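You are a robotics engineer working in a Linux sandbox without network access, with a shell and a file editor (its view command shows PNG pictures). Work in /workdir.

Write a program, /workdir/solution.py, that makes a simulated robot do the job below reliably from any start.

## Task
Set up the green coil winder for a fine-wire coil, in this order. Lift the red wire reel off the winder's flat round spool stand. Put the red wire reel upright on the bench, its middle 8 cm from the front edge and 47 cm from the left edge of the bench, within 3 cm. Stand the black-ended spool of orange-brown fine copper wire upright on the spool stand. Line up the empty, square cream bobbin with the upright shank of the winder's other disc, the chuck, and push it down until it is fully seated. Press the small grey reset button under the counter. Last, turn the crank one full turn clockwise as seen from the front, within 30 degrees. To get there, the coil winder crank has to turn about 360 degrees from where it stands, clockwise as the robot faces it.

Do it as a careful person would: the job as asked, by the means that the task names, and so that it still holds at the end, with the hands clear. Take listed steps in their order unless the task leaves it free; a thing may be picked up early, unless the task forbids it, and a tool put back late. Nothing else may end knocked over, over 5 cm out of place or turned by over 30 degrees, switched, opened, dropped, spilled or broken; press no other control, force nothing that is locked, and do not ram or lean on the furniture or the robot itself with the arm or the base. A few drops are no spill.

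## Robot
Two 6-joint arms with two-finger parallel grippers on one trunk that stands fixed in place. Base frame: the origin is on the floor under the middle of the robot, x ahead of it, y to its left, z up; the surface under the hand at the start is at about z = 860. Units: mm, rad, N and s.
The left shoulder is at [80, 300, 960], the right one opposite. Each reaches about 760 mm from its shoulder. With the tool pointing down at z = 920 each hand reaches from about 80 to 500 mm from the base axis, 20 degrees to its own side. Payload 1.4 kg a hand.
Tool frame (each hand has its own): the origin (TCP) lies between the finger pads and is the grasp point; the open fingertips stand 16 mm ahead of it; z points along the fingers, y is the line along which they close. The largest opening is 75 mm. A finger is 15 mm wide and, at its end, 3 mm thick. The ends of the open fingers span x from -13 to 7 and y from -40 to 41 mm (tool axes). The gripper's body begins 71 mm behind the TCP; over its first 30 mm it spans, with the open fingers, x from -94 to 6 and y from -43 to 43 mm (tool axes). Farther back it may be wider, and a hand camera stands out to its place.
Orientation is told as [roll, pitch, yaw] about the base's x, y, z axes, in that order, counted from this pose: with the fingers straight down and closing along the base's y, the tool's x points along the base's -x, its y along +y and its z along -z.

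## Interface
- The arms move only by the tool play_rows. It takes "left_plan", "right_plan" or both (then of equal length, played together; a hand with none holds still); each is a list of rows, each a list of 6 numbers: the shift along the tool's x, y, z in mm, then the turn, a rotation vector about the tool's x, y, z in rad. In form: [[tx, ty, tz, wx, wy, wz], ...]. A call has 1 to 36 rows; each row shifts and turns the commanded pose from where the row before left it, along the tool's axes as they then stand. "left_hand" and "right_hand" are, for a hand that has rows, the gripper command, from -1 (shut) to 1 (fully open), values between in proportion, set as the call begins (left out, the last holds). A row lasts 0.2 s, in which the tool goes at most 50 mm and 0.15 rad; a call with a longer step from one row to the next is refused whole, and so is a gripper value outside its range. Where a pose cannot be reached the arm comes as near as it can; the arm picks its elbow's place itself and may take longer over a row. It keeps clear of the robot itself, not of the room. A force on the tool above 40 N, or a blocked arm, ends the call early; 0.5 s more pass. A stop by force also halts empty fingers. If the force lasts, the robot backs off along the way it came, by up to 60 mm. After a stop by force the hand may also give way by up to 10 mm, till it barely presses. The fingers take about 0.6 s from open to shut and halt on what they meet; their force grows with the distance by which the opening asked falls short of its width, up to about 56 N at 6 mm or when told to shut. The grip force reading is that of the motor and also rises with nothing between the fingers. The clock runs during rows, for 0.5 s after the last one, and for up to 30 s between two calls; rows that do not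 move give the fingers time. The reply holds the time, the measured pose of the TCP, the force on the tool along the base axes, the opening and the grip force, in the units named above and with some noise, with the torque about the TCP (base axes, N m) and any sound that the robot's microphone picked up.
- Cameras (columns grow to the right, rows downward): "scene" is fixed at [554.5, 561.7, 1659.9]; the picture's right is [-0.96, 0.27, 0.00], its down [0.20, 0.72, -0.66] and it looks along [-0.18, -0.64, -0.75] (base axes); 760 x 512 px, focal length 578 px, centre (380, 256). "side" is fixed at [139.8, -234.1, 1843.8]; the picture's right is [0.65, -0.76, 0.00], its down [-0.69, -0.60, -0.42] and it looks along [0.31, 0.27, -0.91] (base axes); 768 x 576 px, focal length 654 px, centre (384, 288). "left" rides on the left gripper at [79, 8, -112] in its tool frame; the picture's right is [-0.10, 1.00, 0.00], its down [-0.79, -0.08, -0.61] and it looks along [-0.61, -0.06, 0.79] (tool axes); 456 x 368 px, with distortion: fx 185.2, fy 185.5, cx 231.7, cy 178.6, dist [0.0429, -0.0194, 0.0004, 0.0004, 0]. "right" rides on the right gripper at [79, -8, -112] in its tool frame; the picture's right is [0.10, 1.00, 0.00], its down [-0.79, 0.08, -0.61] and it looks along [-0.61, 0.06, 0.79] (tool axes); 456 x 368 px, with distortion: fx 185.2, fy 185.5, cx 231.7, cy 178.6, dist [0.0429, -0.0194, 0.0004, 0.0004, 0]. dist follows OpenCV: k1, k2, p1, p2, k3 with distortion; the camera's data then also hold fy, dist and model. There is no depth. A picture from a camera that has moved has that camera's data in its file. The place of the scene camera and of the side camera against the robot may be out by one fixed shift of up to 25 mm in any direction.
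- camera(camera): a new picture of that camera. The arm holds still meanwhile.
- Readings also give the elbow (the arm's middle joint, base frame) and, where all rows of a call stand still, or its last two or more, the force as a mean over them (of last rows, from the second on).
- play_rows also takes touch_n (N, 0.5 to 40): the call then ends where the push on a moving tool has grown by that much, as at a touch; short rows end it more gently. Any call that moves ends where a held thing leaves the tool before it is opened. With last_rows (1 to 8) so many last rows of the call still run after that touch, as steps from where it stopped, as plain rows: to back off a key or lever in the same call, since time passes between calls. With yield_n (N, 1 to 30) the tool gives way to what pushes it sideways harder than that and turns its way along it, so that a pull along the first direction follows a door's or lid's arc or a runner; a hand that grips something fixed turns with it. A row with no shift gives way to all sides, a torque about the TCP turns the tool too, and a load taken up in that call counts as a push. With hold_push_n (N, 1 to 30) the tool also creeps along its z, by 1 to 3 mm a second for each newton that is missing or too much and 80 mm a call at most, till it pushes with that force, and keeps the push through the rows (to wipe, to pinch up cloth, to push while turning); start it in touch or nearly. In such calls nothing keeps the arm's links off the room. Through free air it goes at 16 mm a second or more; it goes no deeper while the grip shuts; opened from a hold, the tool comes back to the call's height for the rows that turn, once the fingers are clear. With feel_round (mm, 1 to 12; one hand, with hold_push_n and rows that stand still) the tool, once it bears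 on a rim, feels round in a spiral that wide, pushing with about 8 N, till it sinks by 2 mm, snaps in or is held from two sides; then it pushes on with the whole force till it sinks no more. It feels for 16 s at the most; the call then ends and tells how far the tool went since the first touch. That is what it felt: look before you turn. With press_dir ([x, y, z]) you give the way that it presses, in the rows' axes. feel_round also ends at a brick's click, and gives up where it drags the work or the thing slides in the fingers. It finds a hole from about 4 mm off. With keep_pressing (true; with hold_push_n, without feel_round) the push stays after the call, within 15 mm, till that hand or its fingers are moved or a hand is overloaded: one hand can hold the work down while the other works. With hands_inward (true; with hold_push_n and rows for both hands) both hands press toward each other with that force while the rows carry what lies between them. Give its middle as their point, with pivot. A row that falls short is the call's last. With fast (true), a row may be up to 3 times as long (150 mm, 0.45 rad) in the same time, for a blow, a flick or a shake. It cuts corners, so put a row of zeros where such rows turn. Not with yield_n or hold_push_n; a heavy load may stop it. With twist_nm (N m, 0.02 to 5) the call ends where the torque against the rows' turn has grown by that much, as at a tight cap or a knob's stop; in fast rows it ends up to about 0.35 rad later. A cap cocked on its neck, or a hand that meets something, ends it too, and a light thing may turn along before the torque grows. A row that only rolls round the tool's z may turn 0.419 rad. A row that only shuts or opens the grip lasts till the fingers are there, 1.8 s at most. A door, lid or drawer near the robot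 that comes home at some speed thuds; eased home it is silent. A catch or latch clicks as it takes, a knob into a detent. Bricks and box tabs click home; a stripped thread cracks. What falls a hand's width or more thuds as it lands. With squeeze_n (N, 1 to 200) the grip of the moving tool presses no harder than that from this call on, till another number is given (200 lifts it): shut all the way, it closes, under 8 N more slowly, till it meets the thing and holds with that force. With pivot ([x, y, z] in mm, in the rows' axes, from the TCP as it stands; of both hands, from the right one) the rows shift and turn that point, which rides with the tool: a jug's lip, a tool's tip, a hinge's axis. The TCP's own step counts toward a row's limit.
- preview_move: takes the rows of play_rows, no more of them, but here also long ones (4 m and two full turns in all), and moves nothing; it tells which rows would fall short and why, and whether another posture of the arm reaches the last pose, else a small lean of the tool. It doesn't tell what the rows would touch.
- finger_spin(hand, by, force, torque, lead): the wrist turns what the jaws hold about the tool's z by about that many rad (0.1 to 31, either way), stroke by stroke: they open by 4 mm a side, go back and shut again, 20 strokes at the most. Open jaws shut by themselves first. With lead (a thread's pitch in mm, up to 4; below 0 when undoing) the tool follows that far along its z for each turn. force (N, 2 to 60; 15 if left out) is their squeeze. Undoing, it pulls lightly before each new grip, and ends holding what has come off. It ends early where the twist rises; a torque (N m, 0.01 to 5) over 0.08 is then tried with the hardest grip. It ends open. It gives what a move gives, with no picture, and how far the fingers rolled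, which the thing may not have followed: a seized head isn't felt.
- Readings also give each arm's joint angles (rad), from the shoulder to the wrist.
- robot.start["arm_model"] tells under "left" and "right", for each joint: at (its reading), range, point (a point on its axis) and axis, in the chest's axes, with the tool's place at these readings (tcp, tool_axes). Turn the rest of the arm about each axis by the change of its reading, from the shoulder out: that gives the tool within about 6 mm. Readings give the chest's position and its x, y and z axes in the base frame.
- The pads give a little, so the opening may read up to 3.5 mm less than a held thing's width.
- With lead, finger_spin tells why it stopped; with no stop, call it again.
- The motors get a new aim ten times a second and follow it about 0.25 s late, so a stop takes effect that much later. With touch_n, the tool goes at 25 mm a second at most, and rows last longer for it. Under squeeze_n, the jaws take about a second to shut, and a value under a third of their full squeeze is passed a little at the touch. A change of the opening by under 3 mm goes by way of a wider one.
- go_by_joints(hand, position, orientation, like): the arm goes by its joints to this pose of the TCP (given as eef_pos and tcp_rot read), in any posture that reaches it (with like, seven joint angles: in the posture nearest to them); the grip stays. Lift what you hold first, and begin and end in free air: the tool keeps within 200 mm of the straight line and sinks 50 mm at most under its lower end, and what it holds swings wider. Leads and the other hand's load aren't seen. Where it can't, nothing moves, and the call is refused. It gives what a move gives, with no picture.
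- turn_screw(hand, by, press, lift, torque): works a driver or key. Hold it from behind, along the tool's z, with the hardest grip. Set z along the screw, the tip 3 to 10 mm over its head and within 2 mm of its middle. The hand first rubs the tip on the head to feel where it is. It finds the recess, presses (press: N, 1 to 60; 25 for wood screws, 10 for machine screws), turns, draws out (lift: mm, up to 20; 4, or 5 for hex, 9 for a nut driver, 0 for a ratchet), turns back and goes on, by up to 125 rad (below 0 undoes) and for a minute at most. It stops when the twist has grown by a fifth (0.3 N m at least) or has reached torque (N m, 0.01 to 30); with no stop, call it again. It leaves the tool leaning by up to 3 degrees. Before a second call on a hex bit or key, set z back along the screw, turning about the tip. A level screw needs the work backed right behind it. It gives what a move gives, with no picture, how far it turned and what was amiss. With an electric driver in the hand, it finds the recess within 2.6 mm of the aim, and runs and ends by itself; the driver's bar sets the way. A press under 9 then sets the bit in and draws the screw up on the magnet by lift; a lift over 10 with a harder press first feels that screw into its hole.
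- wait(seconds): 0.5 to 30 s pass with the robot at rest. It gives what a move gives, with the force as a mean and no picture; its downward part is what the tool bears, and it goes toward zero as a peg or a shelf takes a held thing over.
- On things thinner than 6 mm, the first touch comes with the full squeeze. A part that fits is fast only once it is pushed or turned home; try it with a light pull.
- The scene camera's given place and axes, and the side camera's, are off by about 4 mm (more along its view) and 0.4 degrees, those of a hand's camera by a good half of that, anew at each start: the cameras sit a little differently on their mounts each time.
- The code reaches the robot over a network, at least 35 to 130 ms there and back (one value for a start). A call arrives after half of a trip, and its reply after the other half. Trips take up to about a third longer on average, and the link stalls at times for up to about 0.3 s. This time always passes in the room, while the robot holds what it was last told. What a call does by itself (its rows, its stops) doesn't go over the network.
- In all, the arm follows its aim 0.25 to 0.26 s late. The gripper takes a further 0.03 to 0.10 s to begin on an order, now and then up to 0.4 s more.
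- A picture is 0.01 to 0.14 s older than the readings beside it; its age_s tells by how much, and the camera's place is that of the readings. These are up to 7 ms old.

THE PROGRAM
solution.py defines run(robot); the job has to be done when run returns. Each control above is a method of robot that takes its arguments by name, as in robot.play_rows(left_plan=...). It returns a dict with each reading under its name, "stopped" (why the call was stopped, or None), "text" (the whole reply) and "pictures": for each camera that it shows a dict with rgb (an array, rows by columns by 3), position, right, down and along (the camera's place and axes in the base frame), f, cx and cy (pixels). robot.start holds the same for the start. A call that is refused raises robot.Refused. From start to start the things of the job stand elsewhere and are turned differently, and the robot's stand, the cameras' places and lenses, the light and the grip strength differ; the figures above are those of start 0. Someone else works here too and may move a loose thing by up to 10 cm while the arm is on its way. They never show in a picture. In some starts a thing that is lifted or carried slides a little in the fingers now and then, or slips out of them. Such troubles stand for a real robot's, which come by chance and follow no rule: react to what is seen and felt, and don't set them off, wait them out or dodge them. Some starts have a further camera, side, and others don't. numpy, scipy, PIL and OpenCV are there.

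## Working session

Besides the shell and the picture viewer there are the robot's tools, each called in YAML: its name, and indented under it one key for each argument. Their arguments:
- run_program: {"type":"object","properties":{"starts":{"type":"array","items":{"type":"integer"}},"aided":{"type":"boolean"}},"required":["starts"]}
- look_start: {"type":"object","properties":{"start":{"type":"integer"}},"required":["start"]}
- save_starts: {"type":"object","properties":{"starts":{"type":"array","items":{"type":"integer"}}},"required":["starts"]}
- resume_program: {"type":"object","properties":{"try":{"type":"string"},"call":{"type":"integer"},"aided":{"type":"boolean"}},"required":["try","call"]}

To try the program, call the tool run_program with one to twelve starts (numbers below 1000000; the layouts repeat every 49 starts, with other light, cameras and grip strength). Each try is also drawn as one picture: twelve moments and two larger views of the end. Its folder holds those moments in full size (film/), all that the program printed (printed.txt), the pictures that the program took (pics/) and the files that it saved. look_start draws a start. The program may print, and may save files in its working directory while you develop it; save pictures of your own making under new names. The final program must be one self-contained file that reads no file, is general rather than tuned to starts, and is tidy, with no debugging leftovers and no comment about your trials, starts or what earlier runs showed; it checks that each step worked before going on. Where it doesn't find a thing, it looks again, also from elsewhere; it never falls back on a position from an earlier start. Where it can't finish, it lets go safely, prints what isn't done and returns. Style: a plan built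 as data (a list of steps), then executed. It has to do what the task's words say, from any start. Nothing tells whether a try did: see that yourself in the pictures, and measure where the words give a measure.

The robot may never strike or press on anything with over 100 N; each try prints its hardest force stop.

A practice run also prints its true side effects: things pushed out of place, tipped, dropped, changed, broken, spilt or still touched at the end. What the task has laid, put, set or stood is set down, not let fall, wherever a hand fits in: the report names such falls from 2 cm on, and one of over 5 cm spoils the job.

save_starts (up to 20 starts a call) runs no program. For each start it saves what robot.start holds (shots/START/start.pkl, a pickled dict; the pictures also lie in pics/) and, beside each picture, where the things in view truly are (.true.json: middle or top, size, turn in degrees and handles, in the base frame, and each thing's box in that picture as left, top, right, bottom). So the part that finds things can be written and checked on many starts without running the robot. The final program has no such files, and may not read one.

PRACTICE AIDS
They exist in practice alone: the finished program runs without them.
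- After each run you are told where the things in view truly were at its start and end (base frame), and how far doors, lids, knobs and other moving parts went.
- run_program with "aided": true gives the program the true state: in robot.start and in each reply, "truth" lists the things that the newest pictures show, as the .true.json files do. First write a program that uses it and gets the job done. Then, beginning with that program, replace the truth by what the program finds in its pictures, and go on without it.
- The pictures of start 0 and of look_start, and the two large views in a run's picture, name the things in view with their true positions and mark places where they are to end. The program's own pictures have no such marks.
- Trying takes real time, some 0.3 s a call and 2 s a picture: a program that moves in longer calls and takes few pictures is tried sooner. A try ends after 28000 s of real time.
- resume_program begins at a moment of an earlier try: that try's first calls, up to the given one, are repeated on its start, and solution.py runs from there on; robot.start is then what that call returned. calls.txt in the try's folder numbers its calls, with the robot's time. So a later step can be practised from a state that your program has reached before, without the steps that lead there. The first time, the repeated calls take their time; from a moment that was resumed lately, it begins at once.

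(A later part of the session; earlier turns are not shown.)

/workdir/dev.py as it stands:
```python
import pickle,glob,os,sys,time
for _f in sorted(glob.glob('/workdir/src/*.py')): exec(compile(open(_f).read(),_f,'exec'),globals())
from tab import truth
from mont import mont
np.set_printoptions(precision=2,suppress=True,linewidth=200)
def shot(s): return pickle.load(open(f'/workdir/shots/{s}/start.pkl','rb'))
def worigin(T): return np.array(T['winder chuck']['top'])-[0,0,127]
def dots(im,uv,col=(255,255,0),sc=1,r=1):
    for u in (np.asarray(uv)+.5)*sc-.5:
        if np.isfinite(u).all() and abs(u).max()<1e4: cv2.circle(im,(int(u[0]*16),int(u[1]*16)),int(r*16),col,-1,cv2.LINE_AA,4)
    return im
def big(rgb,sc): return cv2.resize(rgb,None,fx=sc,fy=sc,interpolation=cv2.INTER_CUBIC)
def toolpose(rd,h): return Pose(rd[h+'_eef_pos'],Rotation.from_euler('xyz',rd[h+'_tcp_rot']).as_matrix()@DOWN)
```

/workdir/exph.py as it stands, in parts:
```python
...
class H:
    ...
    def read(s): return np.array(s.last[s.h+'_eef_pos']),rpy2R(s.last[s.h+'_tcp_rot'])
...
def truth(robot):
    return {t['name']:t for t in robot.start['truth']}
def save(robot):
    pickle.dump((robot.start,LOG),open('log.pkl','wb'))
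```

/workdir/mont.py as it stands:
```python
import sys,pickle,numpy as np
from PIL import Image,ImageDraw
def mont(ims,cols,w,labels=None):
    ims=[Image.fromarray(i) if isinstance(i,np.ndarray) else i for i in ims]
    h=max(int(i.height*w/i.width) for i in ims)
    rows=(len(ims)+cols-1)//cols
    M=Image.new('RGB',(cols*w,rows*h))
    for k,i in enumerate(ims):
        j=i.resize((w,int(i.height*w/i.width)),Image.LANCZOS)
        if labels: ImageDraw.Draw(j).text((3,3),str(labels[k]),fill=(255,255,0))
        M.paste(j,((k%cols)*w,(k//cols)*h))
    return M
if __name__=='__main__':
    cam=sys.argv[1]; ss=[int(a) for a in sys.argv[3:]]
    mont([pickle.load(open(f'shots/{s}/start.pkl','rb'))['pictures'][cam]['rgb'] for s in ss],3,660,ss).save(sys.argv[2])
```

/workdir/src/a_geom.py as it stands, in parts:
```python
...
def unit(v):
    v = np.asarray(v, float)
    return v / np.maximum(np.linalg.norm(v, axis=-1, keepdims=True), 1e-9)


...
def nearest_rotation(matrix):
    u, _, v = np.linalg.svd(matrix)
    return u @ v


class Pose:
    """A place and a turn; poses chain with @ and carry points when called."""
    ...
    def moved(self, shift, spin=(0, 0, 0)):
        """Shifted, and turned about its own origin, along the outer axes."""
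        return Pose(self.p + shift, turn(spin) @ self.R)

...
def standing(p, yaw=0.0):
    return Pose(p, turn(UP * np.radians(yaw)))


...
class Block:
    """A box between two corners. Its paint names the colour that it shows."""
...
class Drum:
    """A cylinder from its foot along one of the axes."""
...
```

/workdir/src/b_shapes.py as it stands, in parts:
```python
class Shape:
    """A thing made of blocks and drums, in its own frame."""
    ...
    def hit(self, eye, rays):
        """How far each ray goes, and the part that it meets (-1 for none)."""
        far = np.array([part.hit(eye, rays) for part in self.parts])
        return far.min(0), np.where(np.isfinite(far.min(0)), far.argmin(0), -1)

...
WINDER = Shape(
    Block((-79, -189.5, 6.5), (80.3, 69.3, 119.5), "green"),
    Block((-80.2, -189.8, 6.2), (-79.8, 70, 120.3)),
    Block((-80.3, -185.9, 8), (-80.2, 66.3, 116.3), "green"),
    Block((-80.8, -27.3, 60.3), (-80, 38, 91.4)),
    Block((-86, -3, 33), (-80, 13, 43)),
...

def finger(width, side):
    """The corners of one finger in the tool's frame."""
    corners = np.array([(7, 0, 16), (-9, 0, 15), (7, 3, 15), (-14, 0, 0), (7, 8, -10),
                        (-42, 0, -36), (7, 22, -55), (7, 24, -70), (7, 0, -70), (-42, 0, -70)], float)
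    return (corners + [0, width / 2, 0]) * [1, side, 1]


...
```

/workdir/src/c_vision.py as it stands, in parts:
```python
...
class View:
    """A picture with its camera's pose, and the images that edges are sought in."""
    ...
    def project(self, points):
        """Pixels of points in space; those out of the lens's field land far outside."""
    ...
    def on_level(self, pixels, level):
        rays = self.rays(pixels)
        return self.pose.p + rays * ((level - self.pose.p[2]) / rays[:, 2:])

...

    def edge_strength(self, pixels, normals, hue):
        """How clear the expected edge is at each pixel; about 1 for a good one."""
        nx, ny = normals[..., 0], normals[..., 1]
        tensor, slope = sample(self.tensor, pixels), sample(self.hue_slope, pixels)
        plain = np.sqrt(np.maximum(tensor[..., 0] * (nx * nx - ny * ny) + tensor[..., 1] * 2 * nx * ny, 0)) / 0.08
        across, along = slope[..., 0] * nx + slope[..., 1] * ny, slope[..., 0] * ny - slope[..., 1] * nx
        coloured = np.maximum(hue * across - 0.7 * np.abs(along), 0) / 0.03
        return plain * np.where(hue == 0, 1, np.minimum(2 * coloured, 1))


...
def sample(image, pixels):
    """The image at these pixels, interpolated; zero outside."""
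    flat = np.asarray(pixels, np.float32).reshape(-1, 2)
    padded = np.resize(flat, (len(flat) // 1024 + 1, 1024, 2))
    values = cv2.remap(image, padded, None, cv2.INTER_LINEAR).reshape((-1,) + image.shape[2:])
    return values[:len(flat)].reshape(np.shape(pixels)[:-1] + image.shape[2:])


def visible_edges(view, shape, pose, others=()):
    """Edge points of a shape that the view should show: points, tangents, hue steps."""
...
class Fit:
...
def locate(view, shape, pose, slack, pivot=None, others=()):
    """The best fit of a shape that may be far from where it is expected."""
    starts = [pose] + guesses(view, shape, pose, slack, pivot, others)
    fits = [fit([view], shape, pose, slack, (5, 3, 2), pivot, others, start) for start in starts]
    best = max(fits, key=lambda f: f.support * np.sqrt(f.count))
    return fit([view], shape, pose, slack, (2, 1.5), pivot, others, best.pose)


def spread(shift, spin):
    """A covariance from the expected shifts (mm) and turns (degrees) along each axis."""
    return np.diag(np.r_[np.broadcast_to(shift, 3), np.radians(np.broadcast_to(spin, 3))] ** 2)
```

```bash
cd /workdir; python - <<'E'
import re
p='src/b_shapes.py';s=open(p).read()
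s=s.replace('''def finger(width, side):''','''@dataclass(eq=False)
class Thing:
    """A loose thing: two flanges with a core between them."""

    name: str
    shape: Shape
    paint: str
    width: float
    height: float
    square: bool = False


def wound(name, paint, flange, wire, height):
    shape = Shape(Drum((0, 0, 2.5), wire, height - 5, paint),
                  Drum((0, 0, 0), flange, 2.5), Drum((0, 0, height), flange, -2.5))
    return Thing(name, shape, paint, 2 * flange, height)


REEL = wound("red wire reel", "red", 29.7, 25, 35)
SPOOL = wound("fine wire spool", "orange", 31.8, 26.8, 50)
BOBBIN = Thing("bobbin", Shape(Block((-12.5, -12.5, 2), (12.5, 12.5, 43), "cream"),
                               Block((-25, -25, 0), (25, 25, 2), "cream"),
                               Block((-25, -25, 43), (25, 25, 45), "cream"),
                               Block((-9, -9, -0.05), (9, 9, 45.05))), "cream", 50, 45, square=True)


def finger(width, side):''')
open(p,'w').write(s)
p='src/c_vision.py';s=open(p).read()
s=s.replace('''    def edge_strength(self''','''    def shows(self, paint):
        """How surely each pixel has this paint, from 0 to 1."""
        red, green, blue = np.log(self.soft + 4).transpose(2, 0, 1)
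        warm, yellow = red - green, green - blue
        bright = green - np.median(green[self.free > 0])
        margins = {"green": [(-0.1 - warm) / 0.1, (yellow + 0.1) / 0.1, (0.35 - yellow) / 0.1],
                   "red": [(warm - 0.35) / 0.25, (0.4 - yellow) / 0.15],
                   "orange": [(warm - 0.35) / 0.15, (yellow - 0.45) / 0.25],
                   "cream": [(0.15 - np.abs(warm)) / 0.05, yellow / 0.05, (0.35 - yellow) / 0.1, bright / 0.5]}
        return np.clip(np.min(margins[paint], axis=0), 0, 1) * self.free

    def edge_strength(self''')
open(p,'w').write(s)
E
cat > src/d_finding.py <<'E'


# ---------------------------------------------------------------- finding things

def level_grid(low, high, step, level):
    x, y = np.meshgrid(np.arange(low[0], high[0], step), np.arange(low[1], high[1], step), indexing="ij")
    return np.stack([x, y, np.full_like(x, level)], -1).astype(float)


def patches(view, paint, size, grid, count):
    """The points of a level grid at which the clearest patches of a paint and size are seen."""
    step = grid[1, 0, 0] - grid[0, 0, 0]
    marked = sample(view.shows(paint), view.project(grid))
    blob = cv2.GaussianBlur(marked, (0, 0), size / step / 4) - cv2.GaussianBlur(marked, (0, 0), size / step / 1.5)
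    peaks = (blob > 0.03) & (blob == cv2.dilate(blob, np.ones((int(size / step / 2) | 1,) * 2)))
    return grid[peaks][np.argsort(-blob[peaks])[:count]]


def find_winder(view, level):
    """The winder's pose in the view's own frame, searched over all that the arms can reach."""
    middle = WINDER.parts[0].mid + 40 * UP
    spots = patches(view, "green", 240, level_grid((150, -800), (1100, 900), 10, level + middle[2]), 3)
    fits = [locate(view, WINDER, Pose(spot - middle), spread((25, 25, 15), (0.4, 0.4, 5))) for spot in spots]
    return max(fits, key=lambda f: f.support, default=Fit(Pose()))


def likeness(view, thing, found, others=()):
    """How well the picture shows the thing at a fitted pose, in outline and in paint; about 0.5 when clearly."""
    middle = found.pose(UP * thing.height / 2)
    span = np.linspace(-0.8, 0.8, 36) * thing.width
    pixels = view.project(middle + (np.stack(np.meshgrid(span, span), -1).reshape(-1, 2) @ view.pose.R.T[:2]))
    pixels = pixels[sample(view.free, pixels) > 0.99]
    if len(pixels) < 200:
        return 0.0
    rays = view.rays(pixels)
    far, part = thing.shape.hit(found.pose.inv(view.pose.p), rays @ found.pose.R)
    painted = np.array([p.paint == thing.paint for p in thing.shape.parts] + [False])[part]
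    for other, place in others:
        painted &= other.hit(place.inv(view.pose.p), rays @ place.R)[0] > far
    if painted.sum() < 40 or (part < 0).sum() < 40:
        return 0.0
    shown = sample(view.shows(thing.paint), pixels)
    return found.support * np.sqrt(max(shown[painted].mean() - shown[part < 0].mean(), 0))


def search(view, thing, level, low, high, others=()):
    """The likeliest place of a thing that stands on this level: its likeness and its pose."""
    rise = thing.height * (0.8 if thing.square else 0.3)
    best = (0.0, None)
    for spot in patches(view, thing.paint, thing.width, level_grid(low, high, 4, level + rise), 3):
        slack = spread((14, 14, 2), (1.5, 1.5, 20 if thing.square else 0.1))
        for yaw in (0, 45) if thing.square else (0,):
            found = locate(view, thing.shape, standing(spot - rise * UP, yaw), slack, others=others)
            best = max(best, (likeness(view, thing, found, others), found.pose), key=lambda x: x[0])
    return best
E
cat > t9.py <<'E'
from dev import *
N={'insulated wire reel':REEL,'fine copper wire spool':SPOOL,'coil bobbin':BOBBIN}
import sys
out=[]
for s in range(int(sys.argv[1]),49,2):
    st=shot(s);T=truth(s);O=worigin(T);line=f'{s:2d}'
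    for c in('scene','side'):
        if c in st['pictures']:
            t0=time.time();v=View(st['pictures'][c]);f=find_winder(v,860);v.pose=f.pose.inv@v.pose
            line+=f' |{c} {f.support:.2f} {(f.pose.p-O).round().astype(int)} {f.pose.yaw:.1f}'
            for n,th in N.items():
                t=T[n];p=np.array(t['centre'])*[1,1,0]+[0,0,t['foot_top_z'][0]]-O
                sc,P=search(v,th,124,(-90,-200),(90,80),[(WINDER,Pose())]) if th is REEL else search(v,th,0,(-230,-500),(400,240),[(WINDER,Pose())])
                e=np.linalg.norm((P.p-p)[:2]) if P else 999
                line+=f'  {sc:.2f}/{e:.0f}'+(f'/{(P.yaw-t["yaw"]+45)%90-45:.0f}' if th.square and P else '')
            line+=f' {time.time()-t0:.0f}s'
    print(line,flush=True)
E
export OMP_NUM_THREADS=1 OPENBLAS_NUM_THREADS=1; python t9.py 0 > o0.txt & python t9.py 1 > o1.txt; wait; sort -n o0.txt o1.txt
```

```text
 0 |scene 0.31 [ 5 29  3] -0.2  0.73/36  0.44/32  0.15/662/31 3s |side 0.66 [2 9 6] 0.0  0.78/1  0.37/622  0.82/3/-0 3s
 1 |scene 0.64 [-2 -9  1] -0.4  0.76/2  0.66/1  0.61/2/1 3s |side 0.74 [-2 -2  4] -0.1  0.69/3  0.43/573  0.08/378/3 3s
 2 |scene 0.71 [-16  -1  10] 0.4  0.79/2  0.67/2  0.95/3/0 3s |side 0.41 [ 1 54 27] -3.2  0.57/4  0.41/641  0.00/999 3s
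 3 |scene 0.37 [ 8 33  7] 1.4  0.71/34  0.66/28  0.81/30/-0 3s |side 0.66 [ 2  4 13] -0.4  0.54/6  0.70/3  0.59/0/1 4s
 4 |scene 0.39 [-16  -3   3] -0.2  0.75/16  0.67/18  0.44/18/-2 3s |side 0.58 [-10   9  11] 0.2  0.14/2  0.69/4  0.48/4/-0 4s
 5 |scene 0.73 [-7 13  7] 0.5  0.84/2  0.73/1  0.26/2/-2 3s |side 0.27 [ 9 29  1] 1.5  0.28/12  0.62/3  0.25/354/9 4s
 6 |scene 0.59 [ 6 -6  4] -0.3  0.86/2  0.30/601  0.86/2/-0 4s |side 0.64 [11 -1 11] 0.5  0.76/0  0.76/2  0.15/199/37 4s
 7 |scene 0.60 [-6 14 13] -0.2  0.77/1  0.81/2  0.76/2/1 3s |side 0.68 [-8  6 16] -0.1  0.64/5  0.61/0  0.00/999 4s
 8 |scene 0.68 [12  1  5] 0.3  0.62/0  0.65/1  0.72/3/-0 4s |side 0.25 [  4 101   7] -0.1  0.00/999  0.71/105  0.55/104/-0 4s
 9 |scene 0.60 [-7  2  5] 0.2  0.74/2  0.76/2  0.74/2/0 4s |side 0.35 [-2 20 19] -0.7  0.57/2  0.61/10  0.04/74/-41 3s
10 |scene 0.72 [-9  1 13] 0.2  0.73/1  0.77/2  0.74/2/-0 4s |side 0.34 [-7 35  6] 0.1  0.56/49  0.74/44  0.59/43/-0 3s
11 |scene 0.66 [-6  3 13] 0.0  0.81/2  0.78/1  0.12/544/-42 3s |side 0.69 [-12   7   7] 0.1  0.78/1  0.33/583  0.84/2/0 4s
12 |scene 0.74 [13  4  8] 0.2  0.84/2  0.76/2  0.84/2/-0 3s |side 0.31 [ 6 35  9] -0.0  0.66/44  0.70/37  0.22/530/-8 4s
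13 |scene 0.76 [1 6 3] 0.6  0.69/1  0.54/1  0.79/2/-0 3s |side 0.32 [29 65 34] -6.5  0.48/12  0.49/608  0.09/685/1 3s
14 |scene 0.60 [-1 -3  7] 0.0  0.73/1  0.70/5  0.79/5/-0 4s |side 0.31 [-135 -835    8] -11.2  0.00/999  0.00/999  0.00/999 1s
15 |scene 0.68 [ 3  1 10] -0.1  0.79/2  0.58/1  0.76/2/0 5s |side 0.70 [ 4  1 11] -0.2  0.60/4  0.63/1  0.17/615/37 4s
16 |scene 0.76 [  4 -20  -3] -0.1  0.74/2  0.46/2  0.86/3/0 4s |side 0.55 [ 11 -15  11] -0.5  0.62/5  0.43/1  0.52/2/1 4s
17 |scene 0.77 [0 7 6] -0.2  0.75/1  0.40/652  0.73/1/-0 4s |side 0.51 [14 -1  7] -0.2  0.58/11  0.35/1  0.09/649/20 3s
18 |scene 0.34 [ 2 24  7] 0.3  0.65/34  0.33/651  0.74/28/-0 5s |side 0.67 [ 0 -8 11] -0.1  0.80/1  0.36/627  0.78/2/0 5s
19 |scene 0.58 [-8 -2  8] 0.7  0.68/1  0.59/2  0.79/3/1 4s |side 0.52 [ 5 -3  4] -0.2  0.66/1  0.69/3  0.24/180/-29 3s
20 |scene 0.65 [-6 -5 12] 0.2  0.78/1  0.65/4  0.61/1/1 8s |side 0.26 [17 57 32] -4.5  0.51/10  0.45/47  0.23/593/-25 10s
21 |scene 0.62 [  6 -14   9] 0.1  0.80/2  0.75/1  0.85/2/0 5s |side 0.30 [40 56 48] -5.0  0.30/12  0.43/582  0.17/597/-12 11s
22 |scene 0.67 [ 1 -7  3] 0.2  0.60/2  0.70/2  0.78/3/-0 9s |side 0.69 [ 4 -9 11] 0.0  0.62/1  0.32/603  0.87/2/1 7s
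23 |scene 0.62 [18  3  8] -0.2  0.78/2  0.33/595  0.82/3/0 8s |side 0.10 [ -10 -188    6] 1.6  0.13/190  0.23/351  0.24/424/-35 8s
24 |scene 0.74 [-4 -2  7] 0.2  0.77/1  0.65/1  0.72/1/0 6s |side 0.33 [2 2 7] -0.2  0.65/4  0.22/576  0.16/656/38 8s
25 |scene 0.65 [-6  3  4] -0.3  0.84/2  0.32/688  0.72/1/-0 6s |side 0.31 [16 34 -2] 1.6  0.13/46  0.61/3  0.24/25/6 7s
26 |scene 0.25 [-1 22 12] 0.5  0.74/37  0.31/728  0.70/33/-1 6s |side 0.66 [ 6  0 10] 0.0  0.77/1  0.30/701  0.83/2/-1 5s
27 |scene 0.62 [ 6 -2  6] 0.2  0.72/3  0.53/685  0.78/2/1 8s |side 0.25 [-120 -796   32] -1.6  0.00/999  0.00/999  0.11/41/-3 5s
28 |scene 0.76 [-9 -4  8] 0.2  0.65/1  0.73/1  0.64/1/-1 7s |side 0.70 [-6  5  5] 0.3  0.72/1  0.38/658  0.72/4/1 5s
29 |scene 0.71 [-10   2  19] 0.3  0.85/1  0.65/1  0.75/1/1 6s |side 0.70 [-7  2  2] -0.0  0.84/1  0.35/636  0.83/3/0 8s
30 |scene 0.21 [  -8 -163    0] -0.6  0.74/151  0.21/548  0.15/425/-5 6s |side 0.55 [  2 -11   7] 0.1  0.00/999  0.38/2  0.84/2/0 5s
31 |scene 0.68 [-12  -3   7] 0.3  0.78/2  0.72/2  0.78/2/-1 5s |side 0.60 [ -6 -13  11] -0.3  0.47/4  0.63/9  0.37/5/-0 7s
32 |scene 0.74 [ 2  1 11] 0.0  0.83/1  0.59/1  0.71/2/0 5s |side 0.73 [ 3 -1  5] -0.1  0.81/1  0.35/649  0.59/4/1 5s
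33 |scene 0.75 [ 8 -6 16] 0.2  0.71/2  0.41/662  0.12/582/-7 8s |side 0.58 [10 -3 11] 0.0  0.00/999  0.00/999  0.88/2/-0 4s
34 |scene 0.30 [-479 -144   52] 0.1  0.00/999  0.15/517  0.09/465/29 7s |side 0.67 [12  3 10] 0.4  0.86/1  0.52/2  0.80/4/-0 5s
35 |scene 0.67 [  5 -13  14] 0.0  0.77/2  0.73/2  0.74/2/-1 5s |side 0.36 [ 8  5 21] -1.6  0.51/5  0.34/575  0.11/256/27 6s
36 |scene 0.62 [-7 18 14] -0.5  0.60/1  0.72/4  0.45/3/-0 9s |side 0.61 [-10  -4   7] 0.1  0.78/1  0.34/556  0.55/1/0 7s
37 |scene 0.60 [ 3 27  4] 0.3  0.88/1  0.67/2  0.68/1/-1 5s |side 0.26 [  2 -82   7] -0.1  0.77/94  0.72/96  0.44/97/-1 9s
38 |scene 0.64 [  9 -10   6] -0.2  0.74/1  0.69/2  0.81/3/-0 6s |side 0.49 [ 13 -17  11] -0.3  0.68/7  0.23/504  0.27/5/0 7s
39 |scene 0.57 [ 3 -8  6] 0.0  0.66/2  0.56/706  0.76/1/0 8s |side 0.63 [-6  4  4] -0.1  0.00/999  0.00/999  0.80/2/0 6s
40 |scene 0.20 [ 0 88  5] -0.5  0.00/999  0.74/94  0.21/101/45 5s |side 0.64 [ 11 -10   1] 0.0  0.77/1  0.32/598  0.78/2/-0 5s
41 |scene 0.62 [-2 -4 10] 0.3  0.80/2  0.80/2  0.87/3/-1 7s |side 0.67 [  1 -11  13] 0.5  0.62/5  0.72/2  0.13/651/-0 8s
42 |scene 0.62 [-5  5 -1] 0.1  0.73/2  0.71/3  0.83/2/0 5s |side 0.70 [-3  0  3] -0.1  0.00/999  0.29/653  0.89/2/1 8s
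43 |scene 0.72 [12  2 12] 0.2  0.79/2  0.60/2  0.91/4/0 5s |side 0.13 [ 18 -46  36] 10.0  0.45/38  0.14/37  0.09/213/-33 6s
44 |scene 0.66 [10 -2  4] -0.5  0.60/1  0.50/715  0.86/1/1 6s |side 0.38 [23 52 27] -0.7  0.47/7  0.33/25  0.24/401/12 5s
45 |scene 0.70 [-10  -6  11] 0.3  0.80/2  0.76/2  0.62/1/0 6s |side 0.29 [-1 83  6] 0.1  0.62/95  0.71/93  0.09/726/-35 7s
46 |scene 0.69 [-7 -7 15] -0.3  0.82/1  0.34/671  0.88/1/1 6s |side 0.57 [-8 -2 12] 0.2  0.00/999  0.00/999  0.78/3/1 7s
47 |scene 0.59 [ 4 11  5] 0.3  0.81/1  0.65/2  0.86/5/1 5s |side 0.20 [ 2 91  9] 0.1  0.62/86  0.70/87  0.59/81/0 6s
48 |scene 0.71 [ 1 12  3] 0.6  0.78/1  0.76/1  0.77/2/0 5s |side 0.35 [17 59 35] -1.2  0.50/4  0.45/34  0.44/605/-0 7s
```

```bash
cd /workdir; python - <<'E'
from dev import *
ims=[];lab=[]
for s,c in [(39,'scene'),(27,'scene'),(44,'scene'),(13,'side'),(1,'side'),(0,'side')]:
    st=shot(s);O=worigin(truth(s));v=View(st['pictures'][c]);f=locate(v,WINDER,Pose(O),spread(15,.4),v.pose.p);v.pose=f.pose.inv@v.pose
    sc,P=search(v,SPOOL,0,(-230,-500),(400,240),[(WINDER,Pose())])
    B=big(v.rgb.astype(np.uint8),4);dots(B,v.project(visible_edges(v,SPOOL.shape,P)[0]),(0,255,255),4,1);u=(v.project(P([0,0,25]))*4).astype(int)
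    ims.append(np.pad(B,((150,150),(150,150),(0,0)))[u[1]:u[1]+300,u[0]:u[0]+300]);lab.append(f'{s} {sc:.2f} {P.p.round()}')
for s,c in [(0,'scene'),(30,'scene'),(34,'scene'),(8,'side'),(14,'side'),(23,'side')]:
    st=shot(s);O=worigin(truth(s));v=View(st['pictures'][c]);u=v.project(O+[0,-60,60]).astype(int)
    im=np.pad(np.vstack([v.rgb]).astype(np.uint8),((150,150),(150,150),(0,0)))[u[1]:u[1]+300,u[0]:u[0]+300]
    g=np.pad((v.shows('green')*255).astype(np.uint8),150)[u[1]:u[1]+300,u[0]:u[0]+300]
    ims+=[im,np.dstack([g]*3)];lab+=[s,s]
mont(ims,6,260,lab).save('v/a.png')
E
```

```text
(no output)
```

View /workdir/v/a.png

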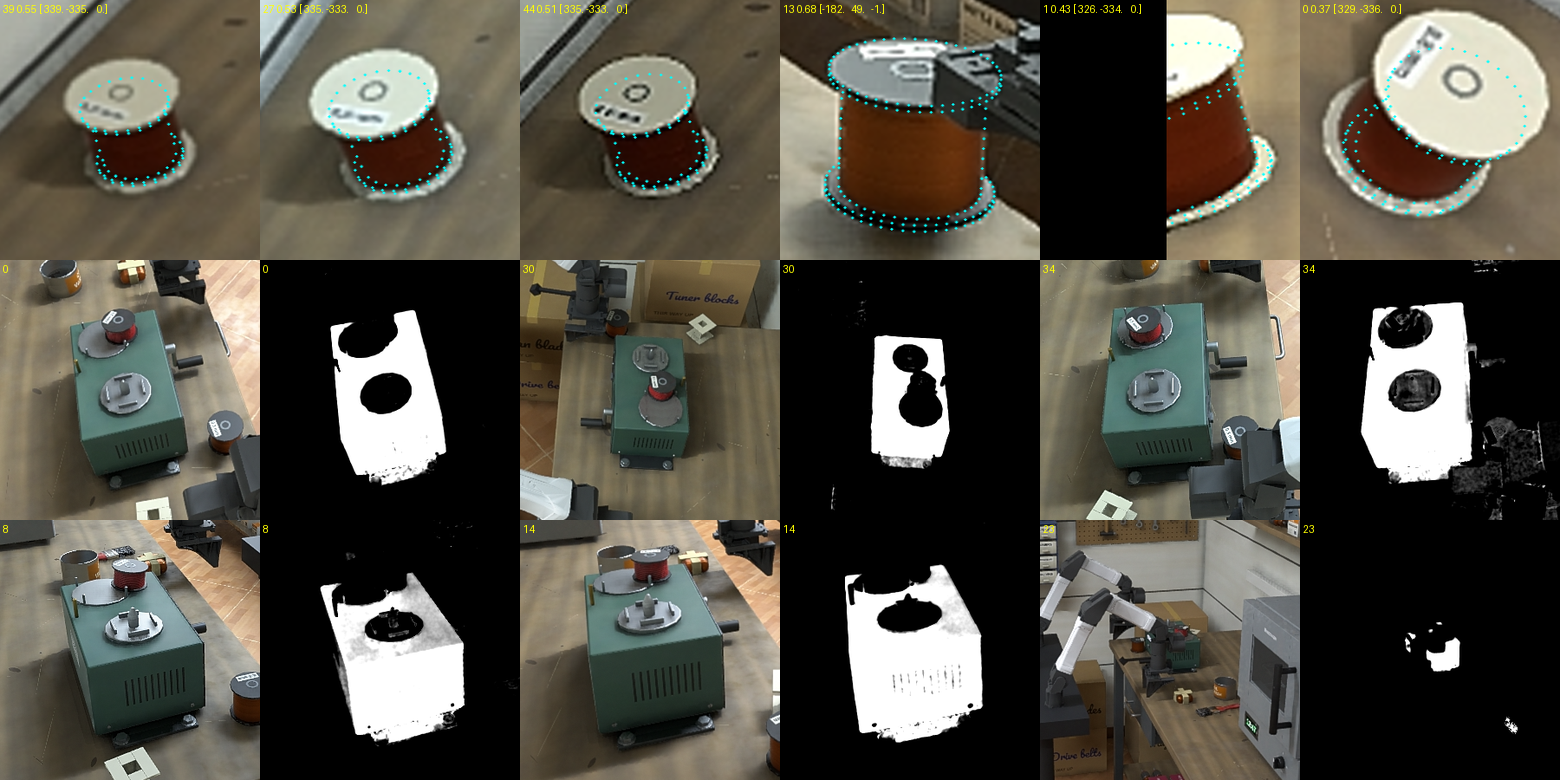

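```bash
cd /workdir; python - <<'E'
p='src/c_vision.py';s=open(p).read()
s=s.replace('''"orange": [(warm - 0.35) / 0.15, (yellow - 0.45) / 0.25],''','''"orange": [(warm - 0.3) / 0.15, (yellow - 0.4) / 0.25, (yellow - warm + 0.1) / 0.25],''')
s=s.replace('''"green": [(-0.1 - warm) / 0.1,''','''"green": [(-0.1 - warm) / 0.08,''')
open(p,'w').write(s)
p='src/d_finding.py';s=open(p).read()
a=s.index('def find_winder');b=s.index('def likeness')
s=s[:a]+'''def find_winder(view, level):
    """The winder's pose in the view's own frame, tried on the largest green patches within reach."""
    middle, fits = WINDER.parts[0].mid, [Fit(Pose())]
    mask = cv2.morphologyEx((view.shows("green") > 0.7).astype(np.uint8), cv2.MORPH_OPEN, np.ones((5, 5)))
    outlines = cv2.findContours(mask, cv2.RETR_EXTERNAL, cv2.CHAIN_APPROX_SIMPLE)[0]
    for outline in sorted(outlines, key=cv2.contourArea, reverse=True)[:3]:
        m = cv2.moments(cv2.convexHull(outline))
        spot = view.on_level([m["m10"] / m["m00"], m["m01"] / m["m00"]], level + middle[2])[0]
        if np.linalg.norm(spot[:2]) < 1200:
            fits.append(locate(view, WINDER, Pose(spot - middle), spread((25, 25, 15), (0.4, 0.4, 4))))
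    return max(fits, key=lambda f: f.support * np.sqrt(f.count))


'''+s[b:]
s=s.replace('''    shown = sample(view.shows(thing.paint), pixels)
    return found.support * np.sqrt(max(shown[painted].mean() - shown[part < 0].mean(), 0))''','''    shown = sample(view.shows(thing.paint), pixels)
    contrast = max(shown[painted].mean() - shown[part < 0].mean(), 0)
    if thing.paint != "cream":
        contrast *= 1 - np.median(sample(view.shows("cream"), pixels[part > 0]))
    return found.support * np.sqrt(contrast)''')
s=s.replace("if painted.sum() < 40 or (part < 0).sum() < 40:","if min(painted.sum(), (part < 0).sum(), (part > 0).sum()) < 30:")
open(p,'w').write(s)
E
sed -i 's/{(f.pose.p-O).round().astype(int)} {f.pose.yaw:.1f}/{np.linalg.norm(f.pose.p-O):.0f} {f.pose.yaw:.1f}/; s/line+=f. {time.time()-t0:.0f}s./pass/; s/ |{c} / |/' t9.py
export OMP_NUM_THREADS=1 OPENBLAS_NUM_THREADS=1; python t9.py 0 > o0.txt & python t9.py 1 > o1.txt; wait; sort -n o0.txt o1.txt | awk '{print}' | cut -c1-130
```

```text
 0 |0.69 14 0.6  0.76/1  0.17/565  0.15/625/30 |0.66 11 0.0  0.78/1  0.27/560  0.83/3/-0
 1 |0.64 9 -0.4  0.76/2  0.67/1  0.61/2/1 |0.74 5 -0.1  0.69/3  0.21/25  0.14/287/-20
 2 |0.71 19 0.4  0.79/2  0.67/2  0.95/2/0 |0.70 18 -0.2  0.65/5  0.52/2  0.04/99/11
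 3 |0.66 13 1.3  0.73/2  0.62/3  0.81/2/-0 |0.66 14 -0.4  0.55/5  0.69/3  0.59/0/1
 4 |0.62 22 -0.2  0.72/2  0.66/1  0.61/2/-2 |0.57 18 0.2  0.13/1  0.69/5  0.48/4/-0
 5 |0.73 16 0.5  0.84/2  0.74/1  0.26/2/-2 |0.27 41 2.2  0.28/14  0.62/4  0.13/649/-20
 6 |0.59 9 -0.3  0.85/2  0.23/493  0.86/2/-0 |0.67 15 0.5  0.76/1  0.75/2  0.15/200/38
 7 |0.60 20 -0.1  0.77/2  0.81/2  0.76/2/1 |0.68 19 -0.1  0.64/5  0.56/0  0.00/999
 8 |0.68 13 0.2  0.62/1  0.64/1  0.72/3/-0 |0.72 14 -0.3  0.57/2  0.72/1  0.25/632/38
 9 |0.60 9 0.3  0.75/2  0.74/2  0.74/2/0 |0.62 11 -0.0  0.72/2  0.67/1  0.12/461/-39
10 |0.72 16 0.3  0.72/1  0.77/1  0.74/2/-0 |0.73 14 0.5  0.62/2  0.73/1  0.58/3/-1
11 |0.66 14 0.0  0.81/2  0.78/1  0.11/544/-43 |0.69 16 0.1  0.77/1  0.32/494  0.84/2/0
12 |0.74 16 0.2  0.84/2  0.75/2  0.84/2/-0 |0.70 14 -0.1  0.66/3  0.68/0  0.25/487/-19
13 |0.77 6 0.6  0.69/1  0.50/1  0.79/2/-0 |0.69 12 0.2  0.59/4  0.68/3  0.05/746/19
14 |0.60 8 0.0  0.73/1  0.66/4  0.79/5/-0 |0.65 19 -0.0  0.61/3  0.59/4  0.12/531/-18
15 |0.67 10 -0.1  0.79/2  0.57/1  0.76/3/0 |0.69 11 -0.1  0.60/4  0.63/0  0.15/617/34
16 |0.76 21 -0.1  0.75/2  0.46/2  0.86/3/0 |0.55 22 -0.5  0.61/5  0.43/1  0.51/2/1
17 |0.77 9 -0.2  0.74/1  0.35/1  0.73/1/-0 |0.50 17 -0.2  0.59/10  0.34/2  0.09/648/20
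18 |0.72 10 0.5  0.68/3  0.29/3  0.73/3/-0 |0.67 14 -0.1  0.80/1  0.30/557  0.78/2/0
19 |0.58 11 0.7  0.69/1  0.56/2  0.79/3/1 |0.53 14 -0.4  0.69/3  0.66/4  0.25/180/-27
20 |0.69 13 0.2  0.80/1  0.64/3  0.62/3/1 |0.76 12 -0.0  0.63/4  0.72/1  0.24/589/-20
21 |0.63 18 0.1  0.80/2  0.74/1  0.85/2/0 |0.72 15 -0.4  0.60/3  0.68/1  0.22/591/-30
22 |0.67 7 0.2  0.60/2  0.71/2  0.78/3/-0 |0.69 15 0.0  0.66/1  0.28/499  0.87/2/1
23 |0.62 20 -0.2  0.78/2  0.22/542  0.82/3/0 |0.14 86 -9.0  0.31/59  0.65/84  0.21/638/43
24 |0.75 9 0.2  0.76/1  0.59/1  0.72/1/0 |0.33 7 -0.4  0.64/4  0.09/1  0.17/655/39
25 |0.64 8 -0.3  0.84/2  0.21/626  0.72/1/-0 |0.31 87 5.5  0.08/48  0.62/7  0.39/25/9
26 |0.73 17 0.4  0.74/3  0.13/672  0.70/3/-1 |0.66 12 0.0  0.77/1  0.28/661  0.83/2/-1
27 |0.61 9 0.2  0.72/3  0.17/599  0.78/1/1 |0.65 14 -0.2  0.59/3  0.18/679  0.48/557/35
28 |0.75 13 0.2  0.65/1  0.72/0  0.65/1/-1 |0.70 9 0.3  0.72/1  0.40/657  0.72/4/1
29 |0.71 21 0.3  0.85/1  0.64/1  0.75/1/1 |0.70 7 -0.0  0.84/1  0.36/637  0.83/3/0
30 |0.57 19 -0.2  0.74/2  0.59/1  0.76/1/0 |0.55 13 0.1  0.00/999  0.34/2  0.84/2/0
31 |0.68 14 0.3  0.78/2  0.71/2  0.78/2/-1 |0.58 8 0.1  0.54/5  0.64/2  0.35/2/-1
32 |0.77 11 0.0  0.82/1  0.43/1  0.71/2/0 |0.73 6 -0.1  0.82/1  0.26/582  0.58/4/1
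33 |0.75 19 0.2  0.71/2  0.16/649  0.12/582/-7 |0.58 15 0.0  0.00/999  0.02/318  0.88/2/-0
34 |0.61 22 0.1  0.73/2  0.17/502  0.83/2/1 |0.67 16 0.4  0.86/1  0.55/2  0.80/4/-0
35 |0.67 19 0.0  0.79/2  0.72/2  0.74/2/-0 |0.63 20 0.1  0.57/3  0.13/30  0.19/535/5
36 |0.64 17 -0.6  0.62/1  0.68/2  0.46/2/-0 |0.62 13 0.1  0.78/1  0.29/484  0.55/1/0
37 |0.60 28 0.3  0.88/1  0.67/2  0.68/1/-1 |0.62 13 -0.1  0.74/2  0.71/2  0.44/4/-1
38 |0.64 15 -0.2  0.74/1  0.69/2  0.81/3/-0 |0.49 24 -0.3  0.68/6  0.23/504  0.27/5/0
39 |0.57 11 -0.0  0.66/2  0.20/639  0.76/1/0 |0.63 9 -0.1  0.00/999  0.04/92  0.80/2/0
40 |0.59 9 -0.3  0.64/3  0.72/0  0.69/1/0 |0.64 15 0.0  0.77/1  0.34/480  0.78/2/-0
41 |0.62 10 0.3  0.79/2  0.79/1  0.89/3/-0 |0.66 17 0.5  0.63/4  0.70/2  0.16/432/4
42 |0.62 8 0.1  0.73/2  0.71/3  0.83/2/0 |0.70 4 -0.1  0.00/999  0.27/582  0.89/2/1
43 |0.72 17 0.2  0.79/2  0.21/480  0.91/4/0 |0.38 19 -0.3  0.69/1  0.20/2  0.73/10/1
44 |0.65 11 -0.5  0.60/1  0.24/678  0.86/1/1 |0.75 15 0.1  0.63/7  0.40/1  0.20/399/15
45 |0.70 16 0.3  0.80/2  0.75/2  0.62/1/-0 |0.72 11 0.2  0.64/3  0.68/2  0.07/563/28
46 |0.68 18 -0.3  0.82/1  0.22/637  0.88/1/1 |0.57 15 0.2  0.00/999  0.03/382  0.78/3/1
47 |0.59 13 0.3  0.80/1  0.63/2  0.86/5/1 |0.72 14 -0.1  0.62/5  0.70/3  0.29/597/29
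48 |0.71 12 0.6  0.78/1  0.77/1  0.77/2/-0 |0.74 13 0.2  0.61/4  0.76/3  0.45/594/-2
```

```bash
cd /workdir
head -30 runs/005_start0/printed.txt | cut -c1-220; python t3.py | tail -8
```

```text
 left t 1.5 cmd [398.5 303.1 986.4] err [-0.4 -0.2 -4. ] rot [0.   0.52 0.  ] F [-6.6, 0.4, -3.3] M [0.02, -0.04, -0.03] w 74.8 0.1 stop None
 left t 3.3 cmd [ 330.   303.1 1080. ] err [-0.8 -0.7 -1. ] rot [ 0.09  0.39 -0.05] F [3.4, 0.1, 3.6] M [-0.02, 0.08, -0.09] w 74.8 0.0 stop None
 right t 4.7 cmd [ 397.7 -302.7  984.9] err [-1.2 -0.6 -6.9] rot [ 0.    0.86 -0.11] F [-2.0, 0.5, -2.8] M [-0.03, -0.04, 0.0] w 75.2 0.1 stop None
 right t 6.5 cmd [ 330.  -302.7 1080. ] err [ 0.7 -0.7 -0.5] rot [-0.14  0.28 -0.21] F [3.5, 0.5, 4.0] M [0.01, 0.13, 0.06] w 75.2 0.1 stop None
 left t 9.7 cmd [ 477.46  192.23 1095.21] err [1.74 2.57 2.39] rot [ 0.   -0.36  0.34] F [-1.0, 0.6, -0.6] M [-0.06, 0.02, 0.06] w 0.1 38.8 stop None
 left t 12.5 cmd [ 420.72  165.97 1065.39] err [ 1.08  0.33 -2.79] rot [ 0.11  0.7  -0.09] F [3.8, -0.7, 2.6] M [0.01, 0.09, -0.07] w 18.8 0.1 stop None
 left t 14.8 cmd [ 361.4   167.92 1059.3 ] err [ 0.2   2.18 -0.5 ] rot [ 0.07 -0.08  0.42] F [-0.3, 1.3, -1.3] M [0.0, -0.08, 0.0] w 36.9 0.1 stop None
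 left t 18.2 cmd [ 491.42  -11.37 1105.07] err [-0.22  3.17  0.83] rot [-0.12  0.31 -0.11] F [2.3, -0.3, 1.4] M [0.0, 0.1, -0.04] w 50.9 0.1 stop None
 left t 21.0 cmd [ 500.15   72.05 1077.46] err [-0.85 -0.55  0.44] rot [-0.41 -0.68  0.48] F [0.4, -0.2, 0.5] M [0.02, -0.01, 0.05] w 63.9 0.1 stop None
 left t 24.1 cmd [ 364.63  105.34 1097.76] err [-1.33  0.26 -4.26] rot [0.3 0.5 0. ] F [3.8, -2.0, 4.6] M [0.04, 0.07, -0.11] w 74.8 0.1 stop None
 left t 27.0 cmd [ 390.04  -18.1  1073.38] err [3.66 3.2  0.62] rot [-0.15 -0.63  0.28] F [1.1, -1.8, 0.9] M [0.1, -0.06, 0.02] w 74.8 0.1 stop None
 left t 29.8 cmd [ 400.82   53.56 1069.96] err [1.28 0.04 2.24] rot [-0.03 -0.73 -0.47] F [-2.7, 2.3, -2.5] M [0.02, -0.07, -0.01] w 74.8 0.0 stop None
 left t 33.0 cmd [ 464.25  104.56 1072.1 ] err [ 1.05 -1.16  3.8 ] rot [-0.24 -0.48  0.34] F [2.4, -1.2, 2.6] M [-0.03, 0.02, 0.01] w 74.8 0.0 stop None
 left t 36.0 cmd [ 355.94   -2.36 1060.82] err [ 1.26 -1.74 -2.72] rot [ 0.53  0.8  -0.49] F [3.7, -3.0, 2.0] M [0.0, 0.08, -0.1] w 74.8 0.1 stop None
 left t 38.3 cmd [ 376.57   18.68 1109.37] err [-2.17 -0.88  2.33] rot [-0.45  0.08 -0.42] F [-4.9, 7.7, -7.1] M [0.0, -0.05, -0.04] w 74.8 0.0 stop None
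 left t 41.7 cmd [ 361.04  223.57 1070.22] err [2.06 0.73 0.28] rot [-0.15 -0.09  0.42] F [3.7, -1.2, 2.7] M [0.05, 0.05, 0.09] w 74.8 0.1 stop None
 left t 43.9 cmd [ 440.13  199.67 1086.43] err [-2.63  3.03  0.27] rot [ 0.12 -0.42  0.52] F [-6.2, 0.5, -5.9] M [-0.02, -0.07, 0.08] w 74.8 0.1 stop None
 left t 46.5 cmd [ 469.2    97.84 1103.11] err [-1.1   3.86  1.49] rot [-0.34  0.01 -0.06] F [-3.2, 2.2, -2.0] M [0.02, 0.0, -0.07] w 74.8 0.1 stop None
 left t 48.9 cmd [ 459.16  136.15 1052.42] err [ 2.44  1.65 -2.62] rot [0.23 0.5  0.23] F [4.6, -3.3, 3.5] M [0.06, 0.1, 0.07] w 74.8 0.0 stop None
 left t 52.1 cmd [ 454.67   36.41 1100.11] err [1.23 0.89 2.99] rot [-0.62 -0.5   0.05] F [-4.5, 4.7, -4.8] M [-0.07, -0.07, -0.14] w 74.8 0.0 stop None
 left t 54.6 cmd [ 503.57  -31.72 1079.52] err [-1.17  2.52  6.78] rot [-1.16 -0.32  0.36] F [0.7, -0.6, 2.2] M [0.0, 0.15, -0.03] w 74.8 0.0 stop None
 left t 58.3 cmd [ 483.62  214.08 1062.84] err [ 2.68 -0.48 -4.64] rot [-0.17  0.05  0.61] F [5.5, -0.8, 0.6] M [0.01, -0.08, 0.13] w 74.8 0.1 stop None
 left t 61.3 cmd [ 365.44  118.11 1093.7 ] err [ 2.96 -3.71  1.5 ] rot [-0.38 -0.03 -0.16] F [3.0, -1.0, 2.4] M [-0.04, -0.01, -0.11] w 74.8 0.2 stop None
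 left t 63.6 cmd [ 361.26   55.49 1104.28] err [1.24 2.61 1.52] rot [-0.62 -0.31  0.71] F [-1.7, 1.7, -1.2] M [0.0, -0.02, 0.07] w 74.8 0.3 stop None
 left t 66.9 cmd [ 480.61  219.81 1079.8 ] err [-0.61  0.89 -0.7 ] rot [-0.03 -0.39  0.36] F [-6.7, -1.3, -5.1] M [0.06, -0.06, 0.1] w 74.8 0.0 stop None
 left t 69.4 cmd [ 454.49  177.99 1084.45] err [ 1.61 -0.49 -3.05] rot [-0.05  0.35 -0.27] F [4.0, -0.7, 3.9] M [0.03, 0.06, -0.09] w 74.8 0.0 stop None
 left t 71.9 cmd [ 372.37  177.7  1108.1 ] err [ 0.93  0.7  -4.  ] rot [ 0.05  0.4  -0.13] F [-1.6, 3.1, -5.5] M [-0.01, -0.06, -0.12] w 74.8 0.0 stop None
 left t 74.3 cmd [ 377.7   209.37 1115.64] err [-1.4   0.33 -0.44] rot [-0.12 -0.31  0.47] F [-4.1, -1.0, -5.2] M [0.02, -0.04, 0.07] w 74.8 0.1 stop None
 left t 77.6 cmd [ 485.84   25.89 1119.72] err [-3.04  3.61  1.98] rot [-0.23 -0.   -0.19] F [-4.3, 4.5, -2.4] M [0.05, 0.06, -0.08] w 74.8 0.1 stop None
 left t 80.3 cmd [ 479.73  156.73 1115.33] err [ 2.57 -0.83 -4.83] rot [-0.07  0.6   0.47] F [-1.3, -0.1, -2.9] M [-0.01, -0.13, 0.08] w 74.8 0.1 stop None
0 left off [ 0.36  2.39 -4.47  2.6   1.73 -4.77] mnt [-1.63 -2.68 -0.09] sag [ 0.   -0.07  0.46  0.29 -0.2  -0.01] back [-0.13  0.   -0.01  0.   -0.11 -0.08] [1.5  1.53 0.99 0.2  0.25 0.29]
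0 right off [ 0.38  1.02 -2.66  1.38  1.21 -0.39] mnt [ 0.41  0.23 -2.04] sag [ 0.   -0.01  0.19  0.14  0.62 -0.01] back [-0.13 -0.02  0.   -0.   -0.08 -0.09] [1.28 0.89 1.49 0.19 0.22 0.18]
1 left off [-0.52  3.26 -6.85  5.74 -0.51 -6.08] mnt [-1.62  3.17  7.09] sag [ 0.   -0.09  0.65 -0.34 -1.01  0.03] back [-0.14 -0.02  0.03 -0.03 -0.   -0.17] [1.1  1.74 0.87 0.19 0.25 0.28]
1 right off [-1.34  0.29 -1.48  0.94 -3.78 -0.99] mnt [-1.93  0.21 -3.73] sag [ 0.    0.02  0.17 -0.15  0.87  0.  ] back [-0.05  0.03  0.01 -0.02  0.   -0.02] [1.25 0.78 1.46 0.2  0.31 0.2 ]
5 left off [-0.13  0.62 -1.8   0.85 -0.52 -2.26] mnt [ 1.31 -2.11 -3.77] sag [ 0.   -0.    0.17  0.16  0.11  0.  ] back [-0.15  0.02  0.03  0.   -0.07 -0.03] [0.93 1.14 0.97 0.14 0.22 0.22]
5 right off [ 0.61 -3.19  3.01 -3.43 -0.52  2.65] mnt [ 3.62  3.65 -4.55] sag [ 0.    0.18 -0.22 -0.06  2.08  0.01] back [-0.06  0.01  0.02  0.01  0.02  0.04] [1.44 1.61 2.41 0.26 0.41 0.18]
19 left off [-0.04  0.64 -1.94  1.44  0.47  0.58] mnt [ 2.69  1.42 -2.54] sag [ 0.    0.01  0.21  0.24  0.85 -0.  ] back [-0.12 -0.01 -0.02 -0.01 -0.04 -0.05] [0.89 1.18 1.07 0.18 0.22 0.22]
19 right off [ 0.25 -1.41  0.4  -0.99 -0.75 -3.5 ] mnt [ 0.66  3.16 -2.8 ] sag [0.   0.08 0.01 0.08 1.28 0.01] back [-0.03 -0.04 -0.04 -0.04  0.04 -0.02] [1.17 1.02 1.39 0.19 0.23 0.14]
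```

```bash
cd /workdir; cat > src/e_linkage.py <<'E'


# ---------------------------------------------------------------- the arms

def dot(a, b):
    return (a * b).sum(-1)


class Linkage:
    """One arm's geometry: a turn about the vertical, three parallel hinges, a swivel and a roll."""

    def __init__(self, start, hand):
        model, used = start["arm_model"][hand], [0, 1, 3, 4, 5, 6]
        chest = Pose(start["chest position"], np.transpose(start["chest axes"]))
        tool = chest @ Pose(model["tcp"], nearest_rotation(np.transpose(model["tool_axes"])))
        points, axes = chest(model["point"])[used], (np.array(model["axis"]) @ chest.R.T)[used]
        wrist = points[5] + axes[5] * dot(points[4] - points[5], axes[5])
        self.wrist = tool.inv(wrist)
        self.foot = np.r_[points[0, :2], points[1, 2]]
        self.lengths = np.linalg.norm(np.diff([self.foot, *points[1:4], wrist], axis=0), axis=1)
        angles, _, own_axes, _ = self.posture(tool.p, tool.R)
        ends = (np.array(model["range"])[used].T - np.array(model["at"])[used]) * np.sign(dot(axes, own_axes))
        self.low, self.high = angles + ends.min(0), angles + ends.max(0)

    def posture(self, p, R):
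        """Joint angles, points on the axes, the axes, and the reach to spare, for any number of tool poses."""
        offset, upper, fore, link = self.lengths
        wrist, fingers = p + R @ self.wrist, R[..., 2]
        out = unit((wrist - self.foot) * [1, 1, 0])
        side = np.cross(UP, out)
        swivel = unit(np.cross(fingers, side))
        last = np.cross(side, swivel)
        shoulder, hinge = self.foot + offset * out, wrist - link * last
        span = np.linalg.norm(hinge - shoulder, axis=-1)
        rise = np.arctan2((hinge - shoulder)[..., 2], dot(hinge - shoulder, out))
        first = rise + np.arccos(np.clip((span ** 2 + upper ** 2 - fore ** 2) / (2 * span * upper), -1, 1))
        second = rise - np.arccos(np.clip((span ** 2 + fore ** 2 - upper ** 2) / (2 * span * fore), -1, 1))
        elbow = shoulder + upper * (np.cos(first)[..., None] * out + np.sin(first)[..., None] * UP)
        angles = np.stack([np.arctan2(out[..., 1], out[..., 0]), -first, first - second,
                           second - np.arctan2(last[..., 2], dot(last, out)),
                           np.arcsin(np.clip(dot(fingers, side), -1, 1)),
                           np.arctan2(dot(swivel, R[..., 1]), -dot(swivel, R[..., 0]))], -1)
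        points = np.stack([self.foot + 0 * out, shoulder, elbow, hinge, wrist, wrist], -2)
        axes = np.stack([UP + 0 * out, side, side, side, swivel, fingers], -2)
        return angles, points, axes, upper + fore - span

    def room(self, p, R):
        """How far the poses are from the arm's limits, in mm of reach or half degrees of a joint."""
        angles, _, _, spare = self.posture(p, R)
        return np.minimum(spare, 2 * np.degrees(np.minimum(angles - self.low, self.high - angles).min(-1)))

    def state(self, pose):
        """The joint angles, the Jacobian and the torques of the arm's own weight (N m) at a tool pose."""
        angles, points, axes, _ = self.posture(pose.p, pose.R)
        middles = np.r_[(points[1:4] + points[2:5]) / 2, [points[4], (points[4] + pose.p) / 2]]
        weights = np.triu(np.tile([13, 10, 4, 3.5, 6.5], (6, 1)), -1) / 1000
        torques = dot(np.cross(UP, weights @ middles - weights.sum(1)[:, None] * points), axes)
        return angles, np.r_[np.cross(axes, pose.p - points).T, axes.T], torques
E
cat > t10.py <<'E'
from dev import *
import re
for s in(0,1,5,19):
    st,LOG=pickle.load(open(f'runs/005_start{s}/log.pkl','rb'))
    L=[l for l in open(f'runs/005_start{s}/printed.txt') if ' cmd ' in l]
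    for h in('left','right'):
        K=Linkage(st,h);X=[];Y=[];prev=None
        rows=[l for l in L if l.startswith(' '+h)][2:28]
        for l,(rd,hh,r) in zip(rows,[x for x in LOG if x[1]==h]):
            a=[np.array(x.split(),float) for x in re.findall(r'\[([^\],]*)\]',l)[:3]]
            P=toolpose(rd,h);q,J,tau=K.state(P);C=P.moved(-a[1],-np.radians(a[2]))
            qr=np.array(rd[h+'_joint angles'])[[0,1,3,4,5,6]]
            if prev is not None:
                g=C.gap(prev);g*=min(1,15/np.linalg.norm(g[:3]));qc=K.state(C)[0];dq=qc-K.state(C.moved(g[:3],g[3:]))[0]
                X.append((np.tanh(np.degrees(dq)/.15),tau));Y.append(np.degrees(qc-q))
            prev=C
        X=np.array(X);Y=np.array(Y);o=[]
        for j in range(6):
            A=np.c_[X[:,0,j],X[:,0,j]*0+1];c=np.linalg.lstsq(A,Y[:,j],rcond=None)[0];o.append((*c,np.std(Y[:,j]-A@c)))
        o=np.array(o);print(s,h[0],'b',o[:,0],'c',o[:,1],'res',o[:,2])
print(np.degrees(K.low),np.degrees(K.high),K.lengths,K.wrist,q,qr,tau)
E
python t10.py
```

```text
0 l b [0.13 0.59 0.51 0.33 0.28 0.27] c [-0.14 -0.01 -0.16  0.21  0.11  0.08] res [0.17 0.51 0.8  0.54 0.14 0.22]
0 r b [0.13 0.38 0.29 0.41 0.43 0.27] c [ 0.03 -0.1  -0.02 -0.09 -0.03  0.03] res [0.18 0.39 0.56 0.37 0.19 0.18]
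1 l b [0.2  0.6  0.7  0.48 0.41 0.29] c [ 0.18  0.13 -0.44  0.22 -0.14  0.05] res [0.09 0.42 0.33 0.41 0.19 0.17]
1 r b [0.14 0.6  0.54 0.36 0.35 0.34] c [-0.03  0.05 -0.05 -0.1   0.11 -0.12] res [0.09 0.3  0.45 0.36 0.16 0.16]
5 l b [0.17 0.42 0.51 0.51 0.31 0.3 ] c [ 0.04  0.21 -0.21  0.1  -0.02 -0.08] res [0.14 0.18 0.33 0.27 0.19 0.14]
5 r b [0.16 0.54 0.42 0.31 0.39 0.37] c [ 0.03  0.06 -0.25  0.15 -0.07  0.12] res [0.12 0.28 0.33 0.27 0.17 0.11]
19 l b [0.18 0.5  0.51 0.47 0.32 0.29] c [-0.01 -0.06  0.07 -0.03 -0.05  0.12] res [0.19 0.28 0.29 0.26 0.2  0.21]
19 r b [0.15 0.52 0.48 0.5  0.35 0.34] c [-0.04  0.05 -0.07 -0.15 -0.14 -0.11] res [0.14 0.41 0.75 0.47 0.2  0.2 ]
[-148.   -178.01  -11.74  -74.24  -88.   -118.  ] [173.    27.99 161.26 101.76  88.   118.  ] [ 20.   263.99 252.27  73.98] [ -43.97   -0.02 -166.33] [ 0.57 -1.12  0.67  1.53 -0.16  0.44] [0.57 0.45 0.92 1.28 1.73 0.43] [ 0.    8.4   4.88  0.56  0.02 -0.01]
```

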